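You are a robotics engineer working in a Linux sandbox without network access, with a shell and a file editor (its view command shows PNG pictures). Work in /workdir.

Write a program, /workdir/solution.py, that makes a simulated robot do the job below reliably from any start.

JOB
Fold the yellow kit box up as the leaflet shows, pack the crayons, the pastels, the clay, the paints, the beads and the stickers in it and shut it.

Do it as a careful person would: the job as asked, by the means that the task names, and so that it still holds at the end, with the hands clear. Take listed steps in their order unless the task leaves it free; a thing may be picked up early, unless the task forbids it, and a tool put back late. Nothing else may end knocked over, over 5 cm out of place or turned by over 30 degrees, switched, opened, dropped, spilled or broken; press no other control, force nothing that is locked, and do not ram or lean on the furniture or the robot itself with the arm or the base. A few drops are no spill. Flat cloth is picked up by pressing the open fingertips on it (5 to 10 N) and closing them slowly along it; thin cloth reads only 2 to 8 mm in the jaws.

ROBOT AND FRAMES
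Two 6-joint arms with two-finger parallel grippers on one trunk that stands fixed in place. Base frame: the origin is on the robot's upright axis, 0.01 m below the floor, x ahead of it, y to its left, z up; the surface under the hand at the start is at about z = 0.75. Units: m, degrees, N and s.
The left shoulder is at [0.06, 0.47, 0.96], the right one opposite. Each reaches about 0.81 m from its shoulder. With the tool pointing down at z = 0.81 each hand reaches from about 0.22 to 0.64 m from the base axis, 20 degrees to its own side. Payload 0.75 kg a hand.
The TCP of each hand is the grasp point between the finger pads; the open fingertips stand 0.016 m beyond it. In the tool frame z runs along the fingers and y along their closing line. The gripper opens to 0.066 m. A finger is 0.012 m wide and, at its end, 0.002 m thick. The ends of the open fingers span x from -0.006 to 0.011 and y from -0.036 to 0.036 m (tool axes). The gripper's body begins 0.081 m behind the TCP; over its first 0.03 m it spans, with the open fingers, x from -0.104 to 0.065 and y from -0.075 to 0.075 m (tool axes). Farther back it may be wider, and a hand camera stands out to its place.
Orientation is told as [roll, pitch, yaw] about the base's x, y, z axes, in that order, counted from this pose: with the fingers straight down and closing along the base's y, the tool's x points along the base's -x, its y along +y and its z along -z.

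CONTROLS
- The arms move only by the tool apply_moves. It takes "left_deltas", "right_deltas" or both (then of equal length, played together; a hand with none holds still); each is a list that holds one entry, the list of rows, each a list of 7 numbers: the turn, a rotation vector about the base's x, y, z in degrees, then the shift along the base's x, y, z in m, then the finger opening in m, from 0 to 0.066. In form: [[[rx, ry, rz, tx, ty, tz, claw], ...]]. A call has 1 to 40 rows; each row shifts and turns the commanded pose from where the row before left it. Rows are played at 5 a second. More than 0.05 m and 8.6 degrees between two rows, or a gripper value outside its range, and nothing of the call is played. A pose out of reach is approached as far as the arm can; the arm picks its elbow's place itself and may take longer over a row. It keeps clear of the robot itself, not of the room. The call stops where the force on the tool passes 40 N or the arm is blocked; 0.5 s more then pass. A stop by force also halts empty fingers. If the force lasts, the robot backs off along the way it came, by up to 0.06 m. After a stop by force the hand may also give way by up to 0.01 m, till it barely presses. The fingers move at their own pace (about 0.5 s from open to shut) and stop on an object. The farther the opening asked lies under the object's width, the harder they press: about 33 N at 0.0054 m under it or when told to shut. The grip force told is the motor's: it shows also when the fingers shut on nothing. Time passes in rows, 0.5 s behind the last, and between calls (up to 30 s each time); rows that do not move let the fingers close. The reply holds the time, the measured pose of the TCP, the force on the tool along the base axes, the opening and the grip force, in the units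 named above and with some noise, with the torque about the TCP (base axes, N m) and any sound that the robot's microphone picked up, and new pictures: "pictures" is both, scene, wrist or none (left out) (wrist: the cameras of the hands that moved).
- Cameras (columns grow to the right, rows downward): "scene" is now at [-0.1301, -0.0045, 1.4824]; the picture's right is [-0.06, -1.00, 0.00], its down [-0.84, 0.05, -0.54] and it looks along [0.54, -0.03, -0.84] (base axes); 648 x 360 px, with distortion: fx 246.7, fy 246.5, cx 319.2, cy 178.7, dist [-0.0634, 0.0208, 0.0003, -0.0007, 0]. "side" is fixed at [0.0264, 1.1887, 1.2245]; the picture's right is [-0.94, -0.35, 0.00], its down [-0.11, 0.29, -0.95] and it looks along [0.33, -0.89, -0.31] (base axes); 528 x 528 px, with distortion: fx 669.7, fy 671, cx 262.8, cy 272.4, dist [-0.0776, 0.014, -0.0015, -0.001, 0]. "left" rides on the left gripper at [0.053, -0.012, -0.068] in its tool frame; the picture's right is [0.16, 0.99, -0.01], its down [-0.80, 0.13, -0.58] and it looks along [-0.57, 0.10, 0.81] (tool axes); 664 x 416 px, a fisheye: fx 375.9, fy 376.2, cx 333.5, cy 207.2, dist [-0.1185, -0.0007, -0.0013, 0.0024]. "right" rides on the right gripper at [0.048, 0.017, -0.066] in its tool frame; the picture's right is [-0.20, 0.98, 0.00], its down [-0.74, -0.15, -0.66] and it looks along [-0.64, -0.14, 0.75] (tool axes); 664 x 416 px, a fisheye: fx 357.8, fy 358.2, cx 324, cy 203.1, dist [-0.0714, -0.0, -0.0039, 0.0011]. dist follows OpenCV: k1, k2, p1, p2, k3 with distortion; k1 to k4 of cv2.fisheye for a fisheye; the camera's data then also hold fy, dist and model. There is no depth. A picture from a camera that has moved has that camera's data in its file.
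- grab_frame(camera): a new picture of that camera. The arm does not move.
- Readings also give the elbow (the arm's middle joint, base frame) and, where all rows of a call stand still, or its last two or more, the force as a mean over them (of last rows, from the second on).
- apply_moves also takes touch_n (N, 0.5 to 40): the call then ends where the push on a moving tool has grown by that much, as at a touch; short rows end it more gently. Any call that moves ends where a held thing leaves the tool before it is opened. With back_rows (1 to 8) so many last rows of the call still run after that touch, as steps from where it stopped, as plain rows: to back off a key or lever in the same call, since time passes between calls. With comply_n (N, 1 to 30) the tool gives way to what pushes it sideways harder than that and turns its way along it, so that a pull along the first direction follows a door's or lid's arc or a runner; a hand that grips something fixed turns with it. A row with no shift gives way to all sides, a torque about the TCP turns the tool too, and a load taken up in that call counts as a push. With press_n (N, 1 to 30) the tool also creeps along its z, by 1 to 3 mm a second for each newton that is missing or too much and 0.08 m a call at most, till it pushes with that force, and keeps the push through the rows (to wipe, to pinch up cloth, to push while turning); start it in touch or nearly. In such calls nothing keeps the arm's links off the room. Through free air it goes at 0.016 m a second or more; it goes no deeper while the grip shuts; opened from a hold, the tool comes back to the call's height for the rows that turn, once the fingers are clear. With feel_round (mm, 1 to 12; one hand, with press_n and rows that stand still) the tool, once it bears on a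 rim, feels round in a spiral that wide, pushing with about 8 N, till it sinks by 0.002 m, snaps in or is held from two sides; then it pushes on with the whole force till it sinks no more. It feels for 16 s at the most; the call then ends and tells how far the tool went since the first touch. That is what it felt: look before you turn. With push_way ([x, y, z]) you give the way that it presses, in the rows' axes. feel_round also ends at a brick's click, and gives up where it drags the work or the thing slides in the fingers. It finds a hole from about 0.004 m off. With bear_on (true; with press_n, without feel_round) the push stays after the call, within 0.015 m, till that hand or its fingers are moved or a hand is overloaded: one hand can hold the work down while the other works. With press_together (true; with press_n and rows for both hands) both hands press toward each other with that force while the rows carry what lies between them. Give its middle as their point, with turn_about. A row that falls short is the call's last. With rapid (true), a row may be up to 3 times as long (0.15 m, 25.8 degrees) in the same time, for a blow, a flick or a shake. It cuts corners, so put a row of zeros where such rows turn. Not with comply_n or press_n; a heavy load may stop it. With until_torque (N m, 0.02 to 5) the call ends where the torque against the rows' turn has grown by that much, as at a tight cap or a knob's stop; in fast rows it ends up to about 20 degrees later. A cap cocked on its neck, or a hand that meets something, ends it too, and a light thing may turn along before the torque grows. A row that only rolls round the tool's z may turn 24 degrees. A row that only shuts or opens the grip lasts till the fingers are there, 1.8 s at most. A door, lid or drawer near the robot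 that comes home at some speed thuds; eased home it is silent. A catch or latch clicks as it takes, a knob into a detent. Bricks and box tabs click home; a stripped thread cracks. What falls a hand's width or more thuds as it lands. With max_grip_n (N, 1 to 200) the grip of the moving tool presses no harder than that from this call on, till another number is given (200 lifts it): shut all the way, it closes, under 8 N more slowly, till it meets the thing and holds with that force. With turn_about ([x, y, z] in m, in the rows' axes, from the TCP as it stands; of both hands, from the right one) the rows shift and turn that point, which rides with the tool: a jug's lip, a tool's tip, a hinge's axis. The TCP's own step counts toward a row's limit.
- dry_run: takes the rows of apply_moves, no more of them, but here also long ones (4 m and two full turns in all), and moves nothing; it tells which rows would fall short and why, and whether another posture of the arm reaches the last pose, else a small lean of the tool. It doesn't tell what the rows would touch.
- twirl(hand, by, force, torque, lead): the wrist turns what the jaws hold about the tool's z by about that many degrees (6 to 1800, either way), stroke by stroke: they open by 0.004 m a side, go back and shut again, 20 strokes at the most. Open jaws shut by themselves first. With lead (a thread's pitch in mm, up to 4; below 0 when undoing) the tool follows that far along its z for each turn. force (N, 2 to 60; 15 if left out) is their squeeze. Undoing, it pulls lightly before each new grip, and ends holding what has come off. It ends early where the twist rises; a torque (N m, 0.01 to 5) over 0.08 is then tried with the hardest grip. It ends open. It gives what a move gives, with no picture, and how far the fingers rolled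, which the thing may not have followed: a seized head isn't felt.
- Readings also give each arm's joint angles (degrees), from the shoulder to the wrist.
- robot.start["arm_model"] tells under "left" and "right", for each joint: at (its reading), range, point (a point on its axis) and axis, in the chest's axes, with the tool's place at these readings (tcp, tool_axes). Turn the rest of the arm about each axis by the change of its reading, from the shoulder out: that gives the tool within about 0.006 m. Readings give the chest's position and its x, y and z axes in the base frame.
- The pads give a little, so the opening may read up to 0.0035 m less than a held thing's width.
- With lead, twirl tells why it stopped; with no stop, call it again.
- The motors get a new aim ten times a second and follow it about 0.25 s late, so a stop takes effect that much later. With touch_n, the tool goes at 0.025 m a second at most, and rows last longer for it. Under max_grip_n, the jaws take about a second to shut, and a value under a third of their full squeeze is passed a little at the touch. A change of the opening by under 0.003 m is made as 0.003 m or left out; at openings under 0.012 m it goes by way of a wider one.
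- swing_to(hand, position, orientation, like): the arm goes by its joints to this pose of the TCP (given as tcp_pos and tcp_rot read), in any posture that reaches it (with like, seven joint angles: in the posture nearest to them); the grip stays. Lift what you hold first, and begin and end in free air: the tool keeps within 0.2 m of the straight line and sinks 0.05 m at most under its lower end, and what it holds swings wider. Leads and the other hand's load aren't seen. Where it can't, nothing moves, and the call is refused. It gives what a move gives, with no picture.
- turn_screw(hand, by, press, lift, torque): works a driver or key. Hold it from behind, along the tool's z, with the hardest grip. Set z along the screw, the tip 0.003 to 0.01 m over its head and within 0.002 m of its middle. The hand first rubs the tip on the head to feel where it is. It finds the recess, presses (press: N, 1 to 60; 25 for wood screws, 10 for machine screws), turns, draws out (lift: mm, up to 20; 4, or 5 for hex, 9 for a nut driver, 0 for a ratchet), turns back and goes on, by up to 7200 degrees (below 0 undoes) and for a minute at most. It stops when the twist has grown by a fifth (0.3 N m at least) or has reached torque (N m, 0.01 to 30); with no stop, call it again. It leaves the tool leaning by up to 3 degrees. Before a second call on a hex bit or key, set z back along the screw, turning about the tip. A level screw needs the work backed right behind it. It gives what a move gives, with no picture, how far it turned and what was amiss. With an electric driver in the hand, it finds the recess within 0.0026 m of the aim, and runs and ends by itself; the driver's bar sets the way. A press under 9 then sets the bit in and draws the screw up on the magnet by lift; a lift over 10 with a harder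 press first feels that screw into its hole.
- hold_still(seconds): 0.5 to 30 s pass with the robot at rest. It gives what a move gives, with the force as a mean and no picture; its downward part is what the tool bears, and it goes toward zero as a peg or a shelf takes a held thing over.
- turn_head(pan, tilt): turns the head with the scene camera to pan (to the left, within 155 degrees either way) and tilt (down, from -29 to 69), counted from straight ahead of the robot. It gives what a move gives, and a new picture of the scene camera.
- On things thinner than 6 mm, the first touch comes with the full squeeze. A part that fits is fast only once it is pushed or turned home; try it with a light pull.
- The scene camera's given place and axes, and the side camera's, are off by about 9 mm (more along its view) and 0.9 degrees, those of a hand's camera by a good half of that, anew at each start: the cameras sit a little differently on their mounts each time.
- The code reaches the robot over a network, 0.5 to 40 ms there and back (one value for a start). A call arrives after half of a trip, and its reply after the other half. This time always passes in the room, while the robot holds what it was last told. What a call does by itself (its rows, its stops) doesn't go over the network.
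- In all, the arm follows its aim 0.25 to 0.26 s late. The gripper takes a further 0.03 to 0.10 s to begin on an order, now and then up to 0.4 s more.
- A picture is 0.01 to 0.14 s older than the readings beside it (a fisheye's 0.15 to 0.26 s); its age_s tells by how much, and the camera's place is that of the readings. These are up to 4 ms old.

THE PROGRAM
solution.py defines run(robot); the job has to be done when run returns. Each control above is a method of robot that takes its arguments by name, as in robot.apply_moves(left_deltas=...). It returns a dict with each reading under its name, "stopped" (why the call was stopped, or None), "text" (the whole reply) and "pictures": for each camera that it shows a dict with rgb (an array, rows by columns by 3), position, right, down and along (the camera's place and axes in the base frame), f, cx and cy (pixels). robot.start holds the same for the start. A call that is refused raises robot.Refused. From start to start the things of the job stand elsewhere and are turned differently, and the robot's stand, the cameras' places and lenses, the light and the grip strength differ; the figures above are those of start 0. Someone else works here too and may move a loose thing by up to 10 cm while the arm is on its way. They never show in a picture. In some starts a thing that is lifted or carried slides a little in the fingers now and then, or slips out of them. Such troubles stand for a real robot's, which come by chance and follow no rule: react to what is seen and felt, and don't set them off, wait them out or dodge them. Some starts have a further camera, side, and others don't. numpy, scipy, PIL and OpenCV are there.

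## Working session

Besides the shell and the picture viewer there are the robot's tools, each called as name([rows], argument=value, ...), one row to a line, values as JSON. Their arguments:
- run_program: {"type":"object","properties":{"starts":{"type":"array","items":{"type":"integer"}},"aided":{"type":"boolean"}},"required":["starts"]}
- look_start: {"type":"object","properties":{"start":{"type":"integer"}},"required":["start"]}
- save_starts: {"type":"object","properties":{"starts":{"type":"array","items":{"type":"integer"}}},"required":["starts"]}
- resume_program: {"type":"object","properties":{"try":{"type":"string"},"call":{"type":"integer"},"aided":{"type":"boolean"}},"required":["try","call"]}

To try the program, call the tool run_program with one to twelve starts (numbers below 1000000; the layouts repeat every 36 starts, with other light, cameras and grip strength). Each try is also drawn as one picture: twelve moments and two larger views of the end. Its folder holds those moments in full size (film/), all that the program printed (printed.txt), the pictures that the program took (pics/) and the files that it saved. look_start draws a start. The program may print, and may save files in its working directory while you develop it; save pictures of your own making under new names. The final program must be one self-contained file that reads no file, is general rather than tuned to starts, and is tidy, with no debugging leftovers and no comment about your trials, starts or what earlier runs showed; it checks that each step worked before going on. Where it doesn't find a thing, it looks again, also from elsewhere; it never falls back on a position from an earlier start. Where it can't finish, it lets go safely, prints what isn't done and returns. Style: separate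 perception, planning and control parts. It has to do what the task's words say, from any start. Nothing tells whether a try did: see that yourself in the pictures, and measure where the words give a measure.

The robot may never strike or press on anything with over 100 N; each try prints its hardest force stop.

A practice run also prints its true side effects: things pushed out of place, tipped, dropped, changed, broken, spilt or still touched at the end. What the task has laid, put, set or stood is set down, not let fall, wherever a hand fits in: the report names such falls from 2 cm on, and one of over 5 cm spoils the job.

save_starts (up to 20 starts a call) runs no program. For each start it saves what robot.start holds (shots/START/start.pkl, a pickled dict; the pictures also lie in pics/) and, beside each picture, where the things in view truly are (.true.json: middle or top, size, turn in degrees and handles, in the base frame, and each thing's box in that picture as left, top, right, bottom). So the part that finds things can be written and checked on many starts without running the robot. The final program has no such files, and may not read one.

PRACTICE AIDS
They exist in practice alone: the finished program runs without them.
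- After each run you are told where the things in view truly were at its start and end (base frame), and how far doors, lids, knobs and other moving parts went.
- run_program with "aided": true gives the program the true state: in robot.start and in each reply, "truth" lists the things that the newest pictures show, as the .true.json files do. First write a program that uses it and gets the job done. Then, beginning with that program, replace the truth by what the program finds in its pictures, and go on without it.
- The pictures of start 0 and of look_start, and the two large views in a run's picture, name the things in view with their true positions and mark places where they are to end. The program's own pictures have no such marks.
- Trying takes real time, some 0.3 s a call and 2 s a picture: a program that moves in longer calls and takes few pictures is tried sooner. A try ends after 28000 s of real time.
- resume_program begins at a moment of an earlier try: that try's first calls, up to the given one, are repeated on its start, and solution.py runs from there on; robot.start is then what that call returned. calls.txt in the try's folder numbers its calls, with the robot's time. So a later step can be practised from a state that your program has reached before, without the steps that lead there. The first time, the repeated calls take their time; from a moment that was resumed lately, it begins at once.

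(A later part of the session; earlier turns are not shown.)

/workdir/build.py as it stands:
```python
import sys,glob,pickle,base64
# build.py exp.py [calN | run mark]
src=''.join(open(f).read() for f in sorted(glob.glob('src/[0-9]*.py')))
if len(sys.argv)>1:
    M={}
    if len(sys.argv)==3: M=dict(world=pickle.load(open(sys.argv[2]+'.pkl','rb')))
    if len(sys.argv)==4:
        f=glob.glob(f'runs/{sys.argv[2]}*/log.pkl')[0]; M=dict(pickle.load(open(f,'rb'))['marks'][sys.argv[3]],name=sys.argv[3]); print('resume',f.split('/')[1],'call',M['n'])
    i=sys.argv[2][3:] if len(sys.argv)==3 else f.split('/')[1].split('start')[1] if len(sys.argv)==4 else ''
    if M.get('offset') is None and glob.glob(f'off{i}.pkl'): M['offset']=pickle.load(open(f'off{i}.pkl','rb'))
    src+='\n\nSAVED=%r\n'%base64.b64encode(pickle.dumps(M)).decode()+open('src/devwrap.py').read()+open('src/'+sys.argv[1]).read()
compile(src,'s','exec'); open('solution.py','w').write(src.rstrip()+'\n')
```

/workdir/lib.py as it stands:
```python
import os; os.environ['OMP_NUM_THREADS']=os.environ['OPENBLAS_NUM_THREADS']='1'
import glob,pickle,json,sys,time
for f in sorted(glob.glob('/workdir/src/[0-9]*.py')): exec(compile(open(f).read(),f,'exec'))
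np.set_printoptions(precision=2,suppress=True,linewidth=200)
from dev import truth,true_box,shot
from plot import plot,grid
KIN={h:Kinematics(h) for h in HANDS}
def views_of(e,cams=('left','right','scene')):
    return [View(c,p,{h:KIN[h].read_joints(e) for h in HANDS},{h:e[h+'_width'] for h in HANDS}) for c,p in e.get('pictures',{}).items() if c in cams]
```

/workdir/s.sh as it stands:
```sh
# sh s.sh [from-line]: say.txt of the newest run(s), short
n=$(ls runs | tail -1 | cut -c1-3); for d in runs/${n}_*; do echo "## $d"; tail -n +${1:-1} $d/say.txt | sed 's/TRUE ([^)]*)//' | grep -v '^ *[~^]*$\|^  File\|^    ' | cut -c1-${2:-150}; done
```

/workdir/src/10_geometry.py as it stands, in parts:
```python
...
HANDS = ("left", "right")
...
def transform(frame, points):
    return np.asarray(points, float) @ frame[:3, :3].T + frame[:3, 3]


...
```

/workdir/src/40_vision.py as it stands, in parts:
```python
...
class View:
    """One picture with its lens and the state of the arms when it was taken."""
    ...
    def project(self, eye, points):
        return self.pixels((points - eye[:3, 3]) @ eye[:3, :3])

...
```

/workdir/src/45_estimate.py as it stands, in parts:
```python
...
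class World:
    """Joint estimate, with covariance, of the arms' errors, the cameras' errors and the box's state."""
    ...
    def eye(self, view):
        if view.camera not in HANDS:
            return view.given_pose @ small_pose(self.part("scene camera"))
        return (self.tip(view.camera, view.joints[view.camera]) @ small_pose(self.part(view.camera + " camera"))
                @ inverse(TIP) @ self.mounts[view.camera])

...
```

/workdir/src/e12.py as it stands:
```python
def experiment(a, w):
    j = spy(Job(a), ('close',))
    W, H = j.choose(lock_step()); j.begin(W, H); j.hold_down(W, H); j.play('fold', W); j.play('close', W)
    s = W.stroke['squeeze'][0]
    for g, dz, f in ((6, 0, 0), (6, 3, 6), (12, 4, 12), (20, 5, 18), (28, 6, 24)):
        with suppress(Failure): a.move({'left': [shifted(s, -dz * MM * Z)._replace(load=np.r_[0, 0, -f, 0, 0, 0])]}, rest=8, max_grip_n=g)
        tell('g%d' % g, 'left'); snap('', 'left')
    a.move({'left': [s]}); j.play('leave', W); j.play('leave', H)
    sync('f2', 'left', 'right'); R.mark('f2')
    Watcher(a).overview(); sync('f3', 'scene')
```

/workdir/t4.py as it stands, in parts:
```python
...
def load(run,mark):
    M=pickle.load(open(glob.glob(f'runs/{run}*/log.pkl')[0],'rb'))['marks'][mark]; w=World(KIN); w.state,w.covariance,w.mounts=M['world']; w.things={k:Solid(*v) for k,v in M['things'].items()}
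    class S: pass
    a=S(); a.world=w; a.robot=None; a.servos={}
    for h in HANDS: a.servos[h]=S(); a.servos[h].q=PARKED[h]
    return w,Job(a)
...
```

```bash
cd /workdir && sed -n 75,162p src/40_vision.py; cat >> lib.py <<'EOF'
def logged(run):
    """[(entry, View, World)] for every picture that a run took"""
    d=sorted(glob.glob(f'/workdir/runs/{run}*'))[0]; P=pickle.load(open(d+'/log.pkl','rb')); L=P['log']; files=[f for f in sorted(glob.glob(d+'/pics/*.png'),key=lambda f:int(os.path.basename(f).split('_')[0])) if '/000_' not in f and 'side' not in f]
    E=[e for e in L[1:] if e['pictures']]; out=[]
    for e,f in zip(E,files[-len(E):]):
        c=[c for c in e['pictures'] if c!='side'][0]; assert c in f; p=dict(e['pictures'][c],rgb=cv2.imread(f)[...,::-1]); w=World(KIN); w.state=e['state'].copy(); w.mounts=e['mounts']
        out.append((e,View(c,p,{h:e['servo'][h]['q'] for h in HANDS},{h:e['servo'][h]['w'] for h in HANDS}),w))
    return out
EOF
python3 - <<'EOF'
from lib import *
P=logged('031_start9'); w=P[16][2]; out=[]
g=np.mgrid[-.1:-.07:.0001,.02:.09:.0001].transpose(1,2,0)[...,::-1]
for e,v,_ in P[1:8]:
  for s in (1,-1):
    px=v.project(w.eye(v),transform(w.box,np.dstack([g*[s,1],np.full(g.shape[:2],.003)]))).astype(np.float32)
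    im=cv2.remap(np.ascontiguousarray(v.lens['rgb']),px[...,0],px[...,1],cv2.INTER_CUBIC); out.append(im)
    p=im[:,280:380].mean((1,2)); q=im[:,560:640].mean((1,2)); 
    y=-100+np.arange(300)*.1; d=y[(p<(p[200:].mean()+p[110:200].min())/2)&(y>-89.5)&(y<-78)]
    print(s,'slot',d[[0,-1]] if len(d) else '', 'crease %.1f'%y[np.argmin(q[:130])])
cv2.imwrite('v/m.png',np.vstack([np.hstack(out[i:i+2]) for i in (0,4,8)])[...,::-1])
EOF
```

```text
    def project(self, eye, points):
        return self.pixels((points - eye[:3, 3]) @ eye[:3, :3])

    def silhouette(self, eye, *bodies):
        """Mask of what convex bodies, each given by its corners, cover in the picture."""
        mask = np.zeros(self.brightness.shape, np.uint8)
        for body in bodies:
            cv2.fillConvexPoly(mask, cv2.convexHull(np.round(self.project(eye, body)).astype(np.int32)), 1)
        return mask > 0

    def edge_pixels(self, eye, points, tangents, outwards):
        """Pixels of points on an edge, and the edge's outward normals in the picture."""
        pixels = self.project(eye, points)
        along = self.project(eye, points + MM * tangents) - pixels
        normals = unit(along[..., ::-1] * [1, -1])
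        facing = np.sum((self.project(eye, points + MM * outwards) - pixels) * normals, -1, keepdims=True)
        return pixels, normals * np.where(facing < 0, -1, 1)


def sample(image, pixels):
    grid = np.asarray(pixels, np.float32)
    if grid.ndim == 2:
        return sample(image, grid[:, None])[:, 0]
    if not grid.size:
        return np.zeros(grid.shape[:2] + image.shape[2:], image.dtype)
    return cv2.remap(image, grid, None, cv2.INTER_LINEAR, borderValue=0)


class Profiles:
    """Short lines across an expected edge, sampled every half pixel."""

    def __init__(self, pixels, normals, reach):
        steps = np.arange(-reach - 3, reach + 3.1, 0.5)
        self.offsets = steps[6:-6]
        self.grid = pixels[:, None] + normals[:, None] * steps[None, :, None]

    def flanks(self, image):
        values = sample(image, self.grid)
        return values[:, :-12], values[:, 12:]

    def slope(self, image):
        values = sample(image, self.grid)
        return values[:, 8:-4] - values[:, 4:-8]

    def peak(self, strength, allowed):
        """Which lines have an allowed peak, and its offset in pixels."""
        rows = np.arange(len(strength))
        best = np.clip(np.argmax(strength * allowed, 1), 1, strength.shape[1] - 2)
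        before, top, after = (strength[rows, best + shift] for shift in (-1, 0, 1))
        found = allowed[rows, best] & (top >= before) & (top >= after) & (top > 0)
        return found, self.offsets[best] + 0.25 * (before - after) / np.minimum(before - 2 * top + after, -1e-6)


def finger_edges(width):
    """The fingers' outline as the hand's own camera sees it: points, tangents, outward directions."""
    sections = np.array([finger_section(height, width) for height in np.arange(0.002, 0.04, 0.0015)])
    end = np.linspace([-0.001, width / 2, 0.016], [0.005, width / 2, 0.016], 12)
    points, tangents, outwards = [end], [np.tile(X, (12, 1))], [np.tile(Z, (12, 1))]
    for corner in (0, 2):
        points.append(sections[:, corner])
        tangents.append(unit(np.gradient(sections[:, corner], axis=0)))
        outwards.append(unit(sections[:, corner] - sections.mean(1)))
    return [np.concatenate(part + [half * [1, -1, 1] for half in part]) for part in (points, tangents, outwards)]


def fit_mount(view, mount):
    """Corrects a hand camera's pose in the tool frame by the outline of the open fingers."""
    edges = finger_edges(view.widths[view.camera])
    value = view.rgb.max(2)
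    _, normals = view.edge_pixels(mount, *edges)
    shifts = MM * np.mgrid[-12:13, -12:13, -24:25:3].reshape(3, -1).T
    pixels = view.pixels(transform(inverse(mount), edges[0][::3]) - shifts[:, None])
    soft = cv2.GaussianBlur(np.log(value + 20), (0, 0), 2)
    contrast = sample(soft, pixels + 4 * normals[::3]) - sample(soft, pixels - 4 * normals[::3])
    twist = np.r_[0, 0, 0, shifts[np.argmax(contrast.sum(1))]]
    prior = np.diag(np.repeat([0.3 * DEG, 10 * MM], 3) ** -2.0)
    for reach in (10, 6, 4, 3, 3):
        pixels, normals = view.edge_pixels(mount @ small_pose(twist), *edges)
        profiles = Profiles(pixels, normals, reach)
        inside, outside = profiles.flanks(value)
        found, offsets = profiles.peak(profiles.slope(value), (inside < 0.6 * outside) & (inside < 90))
        slopes = np.stack([np.sum((view.project(mount @ small_pose(twist + step), edges[0]) - pixels) * normals, 1)
                           for step in 1e-6 * np.eye(6)], 1) / 1e-6
        weighted = slopes.T * found / np.hypot(1, 4 * offsets / reach)
        twist += np.linalg.solve(weighted @ slopes + prior, weighted @ (offsets * found) - prior @ twist)
    return mount @ small_pose(twist)


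1 slot [-87.  -83.1] crease -92.2
-1 slot [-84.9 -82.7] crease -92.4
1 slot [-85.5 -81.9] crease -91.3
-1 slot [-85.8 -81.9] crease -91.1
1 slot [-85.9 -81.9] crease -91.4
-1 slot [-84.4 -81.6] crease -90.7
1 slot [-86.3 -82.5] crease -91.6
-1 slot [-86.3 -82.2] crease -100.0
1 slot [-85.7 -82. ] crease -90.0
-1 slot [-86.2 -84.1] crease -90.8
1 slot [-85.9 -83.9] crease -90.3
-1 slot [-89.4 -80.8] crease -88.8
1 slot [-84.8 -81.3] crease -89.7
-1 slot [-85.1 -81. ] crease -90.2
```

View /workdir/v/m.png

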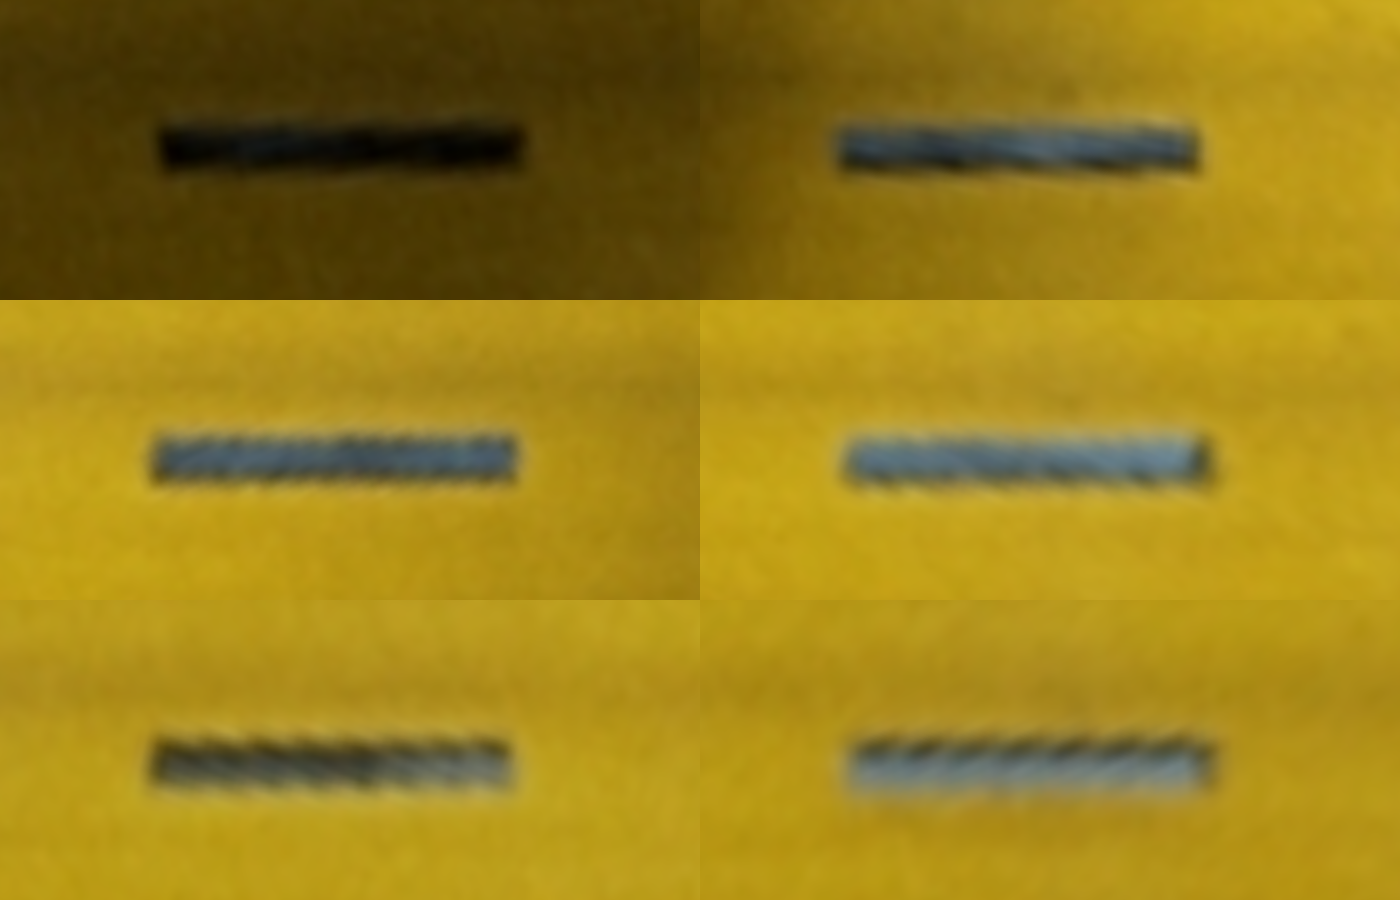

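```bash
cd /workdir && sed -i 's/in ((6, 0, 0), .*:$/in ((30, 0, 0), (10, 0, 0), (10, 3, 7), (10, 4, 14), (20, 5, 20)):/' src/e12.py && python3 build.py e12.py 034_start9 f1 && python3 mock.py 9
```

```text
resume 034_start9 call 125
ok time 36 calls 20 pics 9
```

resume_program(try="034_start9", call=125, aided=true)

```text
start 9: the program ran to its end; ended at 292 s after 26 calls; force stops 0; side effects: none; picture: runs/037_start9/film.png
truly, at the start (base frame, m): yellow kit box middle [0.421, 0.06, 0.745], turned -173.0 degrees; crayons middle [0.346, -0.393, 0.752], turned -129.0 degrees; yellow kit box inside top [0.421, 0.058, 0.746], turned -173.0 degrees; pastels middle [0.629, -0.228, 0.753], turned -126.0 degrees; clay middle [0.633, -0.349, 0.754], turned -35.0 degrees; paints middle [0.657, 0.436, 0.753], turned -178.0 degrees; beads middle [0.622, 0.316, 0.754], turned -177.0 degrees; stickers middle [0.562, 0.41, 0.751], turned 159.0 degrees; yellow kit box right front ear middle [0.286, 0.161, 0.745], turned to -0.0 degrees (shut 90.0, open 0.0); yellow kit box front wall middle [0.407, 0.176, 0.745], turned to -0.0 degrees (shut 90.0, open 0.0); yellow kit box wall top middle [0.403, 0.204, 0.745], turned to -0.0 degrees (shut 90.0, open 0.0); yellow kit box right side middle [0.3, 0.045, 0.745], turned to 0.0 degrees (shut 90.0, open 0.0); yellow kit box inner wall middle [0.4, 0.232, 0.745], turned to 0.0 degrees (shut 90.0, open 0.0); yellow kit box left front ear middle [0.527, 0.191, 0.745], turned to -0.0 degrees (shut 90.0, open 0.0); yellow kit box right back ear middle [0.315, -0.071, 0.745], turned to 0.0 degrees (shut 90.0, open 0.0); yellow kit box left side middle [0.542, 0.075, 0.745], turned to 0.0 degrees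 (shut 90.0, open 0.0)
truly, at the end (base frame, m): yellow kit box middle [0.422, 0.064, 0.745], turned -171.0 degrees; crayons middle [0.346, -0.393, 0.752], turned -129.0 degrees; yellow kit box inside top [0.422, 0.062, 0.746], turned -171.0 degrees; pastels middle [0.629, -0.228, 0.753], turned -126.0 degrees; clay middle [0.633, -0.349, 0.754], turned -35.0 degrees; paints middle [0.657, 0.436, 0.753], turned -178.0 degrees; beads middle [0.622, 0.316, 0.754], turned -177.0 degrees; stickers middle [0.562, 0.41, 0.751], turned 159.0 degrees; yellow kit box lid flap middle [0.474, -0.267, 0.745], turned to 0.0 degrees (shut 90.0, open 0.0); yellow kit box wall top middle [0.408, 0.151, 0.796], turned to 79.2 degrees (shut 90.0, open 0.0); yellow kit box left front ear middle [0.475, 0.162, 0.771], turned to 89.6 degrees (shut 90.0, open 0.0); yellow kit box front wall middle [0.408, 0.155, 0.77], turned to 89.5 degrees (shut 90.0, open 0.0); yellow kit box inner wall middle [0.409, 0.148, 0.772], turned to 99.8 degrees (shut 90.0, open 0.0); yellow kit box lid middle [0.458, -0.162, 0.745], turned to -0.2 degrees (shut 90.0, open 0.0); yellow kit box right lid wing middle [0.348, -0.182, 0.745], turned to 0.0 degrees (shut 90.0, open 0.0); yellow kit box right front ear middle [0.342, 0.141, 0.771], turned to 89.6 degrees (shut 90.0, open 0.0)
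truly, parts that move: yellow kit box right front ear turns from 90 (shut) to 0 (open) degrees: -0 at the start, -0 to 89.6 on the way, 89.6 at the end; yellow kit box front wall turns from 90 (shut) to 0 (open) degrees: -0 at the start, -0 to 90 on the way, 89.5 at the end; yellow kit box wall top turns from 90 (shut) to 0 (open) degrees: -0 at the start, -0 to 82.9 on the way, 79.2 at the end; yellow kit box right side turns from 90 (shut) to 0 (open) degrees: 0 at the start, 0 to 88.7 on the way, 88.7 at the end; yellow kit box inner wall turns from 90 (shut) to 0 (open) degrees: 0 at the start, 0 to 109.2 on the way, 99.8 at the end; yellow kit box left front ear turns from 90 (shut) to 0 (open) degrees: -0 at the start, -0 to 89.6 on the way, 89.6 at the end; yellow kit box right back ear turns from 90 (shut) to 0 (open) degrees: 0 at the start, -6.9 to 0 on the way, -6.9 at the end; yellow kit box left side turns from 90 (shut) to 0 (open) degrees: 0 at the start, 0 to 0 on the way, 0 at the end
```

```bash
cd /workdir && sh s.sh
```

```text
## runs/037_start9
[125] plan l 0.01 [0, 0, 1, 10] r 0.20 [0.0, 0.06, 28, 25, 180]
[132] close l at [  1.2 -82.8  18.1] miss [1.2 2.2 0.6] push [-0.1 -0.5 -0.4] F [ 2 -2  5] w 20
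[133] close  fw=88.6 iw=80.9 lfe=89.5 rbe=-6.9 rfe=89.5 rs=88.6 wt=82.9
[134] g30 l at [  0.8 -87.2  18.6] miss [0.8 0.8 1.1] push [-0.4  0.2 -1.3] F [-5  6  0] w 8
[135]   fw=90.0 iw=109.2 lfe=89.6 rbe=-6.9 rfe=89.6 rs=88.4 wt=70.9
[136] g10 l at [  0.9 -87.1  18.5] miss [0.9 0.9 1. ] push [-0.  -0.2 -0.9] F [-5  8  0] w 9
[137]   fw=89.9 iw=109.2 lfe=89.6 rbe=-6.9 rfe=89.6 rs=88.4 wt=70.9
[138] g10 l at [  0.9 -86.6  16.5] miss [0.9 1.4 2. ] push [-0.4  0.  -9. ] F [ 1  0 17] w 9
[139]   fw=89.8 iw=103.7 lfe=89.6 rbe=-6.9 rfe=89.6 rs=88.6 wt=76.6
[140] g10 l at [  1.9 -86.9   9.4] miss [ 1.9  1.1 -4.1] push [ 0.7 -1.6 -9.2] F [-6 10 11] w 9
[141]   fw=89.6 iw=100.5 lfe=89.6 rbe=-6.9 rfe=89.6 rs=88.7 wt=79.9
[142]    ! ['heard: click, click']
[142] g20 l at [  2.  -86.9   9.2] miss [ 2.   1.1 -3.3] push [  0.5  -1.3 -16.1] F [-1  2 19] w 8
[143]   fw=89.6 iw=100.2 lfe=89.6 rbe=-6.9 rfe=89.6 rs=88.7 wt=80.2
[148] f2  fw=89.5 iw=99.8 lfe=89.6 rbe=-6.9 rfe=89.6 rs=88.7 wt=79.2
[148] == mark f2 t 286.6
[151] f3  fw=89.5 iw=99.8 lfe=89.6 rfe=89.6 wt=79.2
```

```bash
cd /workdir && wc -l src/*.py && cat src/30_box.py src/50_plan.py
```

```text
   106 src/10_geometry.py
   107 src/20_arm.py
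    81 src/30_box.py
   162 src/40_vision.py
   207 src/45_estimate.py
    89 src/47_things.py
   146 src/50_plan.py
   215 src/55_strokes.py
   169 src/60_control.py
    62 src/65_watch.py
   143 src/70_job.py
    38 src/base0.py
    95 src/devwrap.py
    30 src/e1.py
    25 src/e10.py
    19 src/e11.py
    10 src/e12.py
    41 src/e2.py
    18 src/e3.py
    22 src/e4.py
    21 src/e5.py
    14 src/e6.py
    10 src/e7.py
    17 src/e8.py
    27 src/e9.py
    27 src/kin0.py
  1901 total
# ======================================================================================
# Model of the box: origin under the middle of its floor, x to its right side, y to its back
# ======================================================================================
CARD = 0.003
HALF_WIDTH, HALF_DEPTH, WALL = 0.0965, 0.0915, 0.05
EAR_CREASE = 0.0883
Panel = namedtuple("Panel", "parent pivot axis outline creases")


def make_panels():
    """The blank's panels as they lie flat. `creases` numbers the outline's edges that are not cut."""
    def symmetric(half):
        return half + [(-x, y) for x, y in half[::-1]]

    panels = {
        "floor": Panel(None, (0, 0), X, symmetric([(0.0965, -0.0915), (0.0965, 0.0915)]), (0, 1, 2, 3)),
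        "front wall": Panel("floor", (0, -0.0915), -X, symmetric([(0.097, -0.1415), (0.097, -0.0915)]), (1, 3)),
        "wall top": Panel("front wall", (0, -0.1415), -X, symmetric([(0.094, -0.1485), (0.094, -0.1415)]), (1, 3)),
        "inner wall": Panel("wall top", (0, -0.1485), -X, symmetric(
            [(0.036, -0.195), (0.038, -0.1975), (0.068, -0.1975), (0.07, -0.195), (0.0905, -0.195),
             (0.0935, -0.1485)]), (5,)),
        "back wall": Panel("floor", (0, 0.0915), X, symmetric([(0.097, 0.0915), (0.097, 0.1417)]), (1, 3)),
        "lid": Panel("back wall", (0, 0.1417), X, symmetric([(0.094, 0.1417), (0.094, 0.3148)]), (0, 1, 2, 3)),
        "lid flap": Panel("lid", (0, 0.3148), X, symmetric([(0.09, 0.3148), (0.0785, 0.357)]), (3,)),
    }
    sided = {
        "side": Panel("floor", (0.0965, 0), -Y, [(0.0965, -0.0883), (0.1465, -0.0883), (0.1465, 0.0883),
                                                 (0.0965, 0.0883)], (0, 2, 3)),
        "front ear": Panel("side", (0.122, -0.0883), -X, [(0.1, -0.0883), (0.1, -0.1465), (0.135, -0.1465),
                                                          (0.1447, -0.127), (0.1447, -0.0883)], (4,)),
        "back ear": Panel("side", (0.122, 0.0883), X, [(0.145, 0.0883), (0.145, 0.125), (0.135, 0.1445),
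                                                       (0.1, 0.1445), (0.1, 0.0883)], (4,)),
        "lid wing": Panel("lid", (0.092, 0.228), -Y, [(0.094, 0.147), (0.108, 0.153), (0.122, 0.168),
                                                      (0.1365, 0.193), (0.1367, 0.291), (0.094, 0.3088)], (5,)),
    }
    for side, sign in (("right", 1), ("left", -1)):
        for name, panel in sided.items():
            panels[f"{side} {name}"] = Panel(
                f"{side} side" if panel.parent == "side" else panel.parent, (sign * panel.pivot[0], panel.pivot[1]),
                panel.axis * [1, sign, 1], [(sign * x, y) for x, y in panel.outline], panel.creases)
    return {name: panel._replace(pivot=np.array([*panel.pivot, CARD / 2]),
                                 outline=np.array([[x, y, CARD / 2] for x, y in panel.outline]))
            for name, panel in panels.items()}


PANELS = make_panels()
NAMES = list(PANELS)
HINGES = NAMES[1:]
FLAT_SOLIDS = {name: Solid(pose((panel.outline.min(0) + panel.outline.max(0)) / 2), np.ptp(panel.outline, axis=0) + CARD * Z)
               for name, panel in PANELS.items()}


def panel_frames(angles):
    """For each panel, the pose that carries it from the flat blank to its folded place."""
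    frames = {"floor": np.eye(4)}
    for name in HINGES:
        panel = PANELS[name]
        frames[name] = frames[panel.parent] @ turn_about(panel.pivot, panel.axis, angles.get(name, 0.0))
    return frames


def sample_edges(step=0.004):
    """Points along the cut edges: place, outward direction and the panel's number."""
    points, outwards, owners = [], [], []
    for number, panel in enumerate(PANELS.values()):
        for edge, (start, end) in enumerate(zip(panel.outline, np.roll(panel.outline, -1, 0))):
            length = np.linalg.norm(end - start)
            if edge in panel.creases or length < 0.008:
                continue
            outward = np.cross(unit(end - start), Z)
            outward *= np.sign(outward @ (start - panel.outline.mean(0)))
            for along in np.linspace(0.003, length - 0.003, max(1, int(length / step))):
                points.append(start + unit(end - start) * along)
                outwards.append(outward)
                owners.append(number)
    return np.array(points), np.array(outwards), np.array(owners)


EDGE_POINTS, EDGE_OUTWARDS, EDGE_OWNERS = sample_edges()


# ======================================================================================
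# Planning: reach and clearance
# ======================================================================================
FAST, MEDIUM, SLOW = 0.035, 0.012, 0.005  # metres a row
Waypoint = namedtuple("Waypoint", "tip width pace load angles heading", defaults=(MEDIUM, NO_LOAD, None, None))
Plan = namedtuple("Plan", "cost hand stroke joints spheres choice")
PARKED = {"left": DEG * np.array([-15, 5, 80, 0, 85, 0]), "right": DEG * np.array([15, 5, 80, 0, 85, 0])}
LEAST_CLEARANCE, GOOD_CLEARANCE = 1 * MM, 18 * MM


def shortfall(value, good, worst):
    """0 where a value is good, rising to 1 where it is at its worst."""
    return np.sum(np.maximum((good - np.asarray(value)) / (good - worst), 0) ** 2)


def posture_cost(q):
    margins = np.minimum(q - JOINT_RANGE[0], JOINT_RANGE[1] - q) / DEG
    if margins.min() < 4 or q[2] < 24 * DEG or q[4] < 5 * DEG:
        return np.inf
    return shortfall(margins, 25, 4) + 2 * shortfall(q[2] / DEG, 60, 24) + shortfall(q[4] / DEG, 25, 5)


def sphere_gap(first, second):
    return np.min(cdist(first[:, :3], second[:, :3]) - first[:, 3:] - second[:, 3])


def strain(world, worker, holder):
    """How nearly the working hand turns or tips the box under the holding one."""
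    hold = holder.stroke["hold"][0]
    levers, forces = np.array([(point.tip[:3, 3] - hold.tip[:3, 3], point.load[:3]) for phase in worker.stroke.values()
                               for point in phase]).transpose(1, 0, 2)
    forces[:, 2] = np.maximum(forces[:, 2], 0)
    torques = np.cross(levers, forces)
    bearing = transform(inverse(world.box), hold.tip[:3, 3] + np.cross(Z, torques) / (forces[:, 2:] + hold.load[2]))
    return (np.abs(torques[:, 2]).max() / 0.8) ** 2 + shortfall(np.abs(bearing[:, 0]).max(), 0.05, 0.11)


class Planner:
    """Picks, among the ways to do a stroke, one that is well within reach and clear of everything else.

    A stroke is a dict of phases, each a list of waypoints. It begins and ends in free air.
    """

    def __init__(self, world, margin=0.0):
        self.world, self.margin, self.known_solids = world, margin, {}

    def spheres(self, hand, q, width):
        """Spheres around the fingers, the hand and the forearm: x, y, z, radius."""
        tcp, points, _ = self.world.kinematics[hand].chain(q + self.world.part(hand + " joints"))
        local = hand_spheres(width, self.world.mounts[hand])
        centres = np.r_[transform(tcp, local[:, :3]), np.linspace(points[3], points[2], 7)[1:]]
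        return np.c_[transform(self.world.base(hand), centres), np.r_[local[:, 3], np.full(6, 0.038)]]

    def clearance(self, spheres, touched=(), angles=None):
        """Least distance to the table and the things on it; the fingers may touch those that are named."""
        key = tuple(np.round(list(angles.values()), 3)) + tuple(angles) if angles else ()
        if key not in self.known_solids:
            solids = self.world.solids(angles or {})
            self.known_solids[key] = (list(solids), np.array([inverse(solid.pose) for solid in solids.values()]),
                                      np.array([solid.size / 2 for solid in solids.values()]))
        names, frames, halves = self.known_solids[key]
        local = spheres[:, :3] @ frames[:, :3, :3].transpose(0, 2, 1) + frames[:, None, :3, 3]
        gaps = np.linalg.norm(np.maximum(np.abs(local) - halves[:, None], 0), axis=2) - spheres[:, 3]
        gaps[[name in touched for name in names], :FINGER_SPHERES] = np.inf
        heights = spheres[:, 2] - spheres[:, 3] - self.world.table
        return min(gaps.min(), heights[FINGER_SPHERES if touched else 0:].min())

    def rate(self, hand, stroke, touched, near, choice):
        waypoints = [waypoint for phase in stroke.values() for waypoint in phase]
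        joints, posture = [], 0
        for waypoint in waypoints:
            q = self.world.joints_for(hand, waypoint.tip, joints[-1] if joints else None)
            posture = np.inf if q is None else max(posture, posture_cost(q))
            if posture == np.inf:
                return None
            joints.append(q)
        spheres, clearance = [], np.inf
        for waypoint, q in zip(waypoints, joints):
            spheres.append(self.spheres(hand, q, waypoint.width))
            clearance = min(clearance, self.clearance(spheres[-1], touched, waypoint.angles) - self.margin)
            if clearance < LEAST_CLEARANCE:
                return None
        cost = posture + 3 * shortfall(clearance, GOOD_CLEARANCE, 0) + 0.03 * np.abs(joints[0] - near).sum()
        return Plan(cost, hand, stroke, joints, np.concatenate(spheres), choice)

    def plans(self, hand, make, choices, touched, near, dislike=lambda **choice: 0):
        """All feasible strokes that `make` gives for the combinations of choices, the best first."""
        found = []
        for values in itertools.product(*choices.values()):
            choice = dict(zip(choices, values))
            stroke = make(**choice)
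            plan = stroke and self.rate(hand, stroke, touched, near, choice)
            if plan:
                found.append(plan._replace(cost=plan.cost + dislike(**choice)))
        return sorted(found, key=lambda plan: plan.cost)

    def pair(self, workers, holders, least=np.inf):
        """The cost and the plans of the best working and holding hand that keep clear of each other, or None."""
        best = None
        for worker in workers:
            for holder in holders:
                if worker.cost + holder.cost >= least:
                    break
                if sphere_gap(worker.spheres[::11], holder.spheres) < 8 * MM:
                    continue
                gap = sphere_gap(worker.spheres, holder.spheres)
                cost = worker.cost + holder.cost + 3 * shortfall(gap, 35 * MM, 8 * MM) + strain(self.world, worker, holder)
                if gap > 8 * MM and cost < least:
                    best, least = (cost, worker, holder), cost
        return best

    def lifted(self, hand, q, height):
        """Joints at which the hand has risen and drawn back a little toward its shoulder."""
        tip = self.world.tip(hand, q)
        back = unit((self.world.kinematics[hand].shoulder - tip[:3, 3]) * [1, 1, 0])
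        raised = self.world.joints_for(hand, pose(height * (Z + 0.3 * back)) @ tip, q)
        return q if raised is None or posture_cost(raised) == np.inf else raised

    def route(self, starts, goals):
        """Stations (joints and opening for both hands) of a clear way through free air."""
        goals = {**starts, **goals}
        ways = {}
        for hand in HANDS:
            (first, opening), (last, width) = starts[hand], goals[hand]
            ways[hand] = [[first, first, last, last], [first, last, last, last], [first, first, first, last]]
            for height in (0.04, 0.1):
                up, over = self.lifted(hand, first, height), self.lifted(hand, last, height)
                ways[hand] += [[first, up, over, last]]
            ways[hand] += [[first, up, PARKED[hand], last], [first, PARKED[hand], over, last]]
            ways[hand] = [self.trace(hand, list(zip(way, (opening, opening, width, width)))) for way in ways[hand]]
        options = []
        for left, right in itertools.product(*ways.values()):
            gaps = np.array([sphere_gap(a, b) for a, b in zip(left.spheres, right.spheres)])
            options.append((left.cost + right.cost + 30 * max(min(gaps[0], gaps[-1], 0.03) - gaps.min(), 0), left, right))
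        _, left, right = min(options, key=lambda option: option[0])
        return [dict(zip(HANDS, stations)) for stations in zip(left.stroke[1:], right.stroke[1:])]

    def trace(self, hand, stations):
        states = [(a + share * (b - a), opening + share * (width - opening))
                  for (a, opening), (b, width) in zip(stations, stations[1:]) for share in np.linspace(0, 1, 12)]
        spheres = [self.spheres(hand, *state) for state in states]
        gaps = np.array([self.clearance(each) for each in spheres])
        length = np.abs(np.diff([q for q, _ in stations], axis=0)).max(1).sum()
        return Plan(0.05 * length + 50 * max(min(gaps[0], gaps[-1], 0.025) - gaps.min(), 0), hand, stations, None, spheres, None)
```

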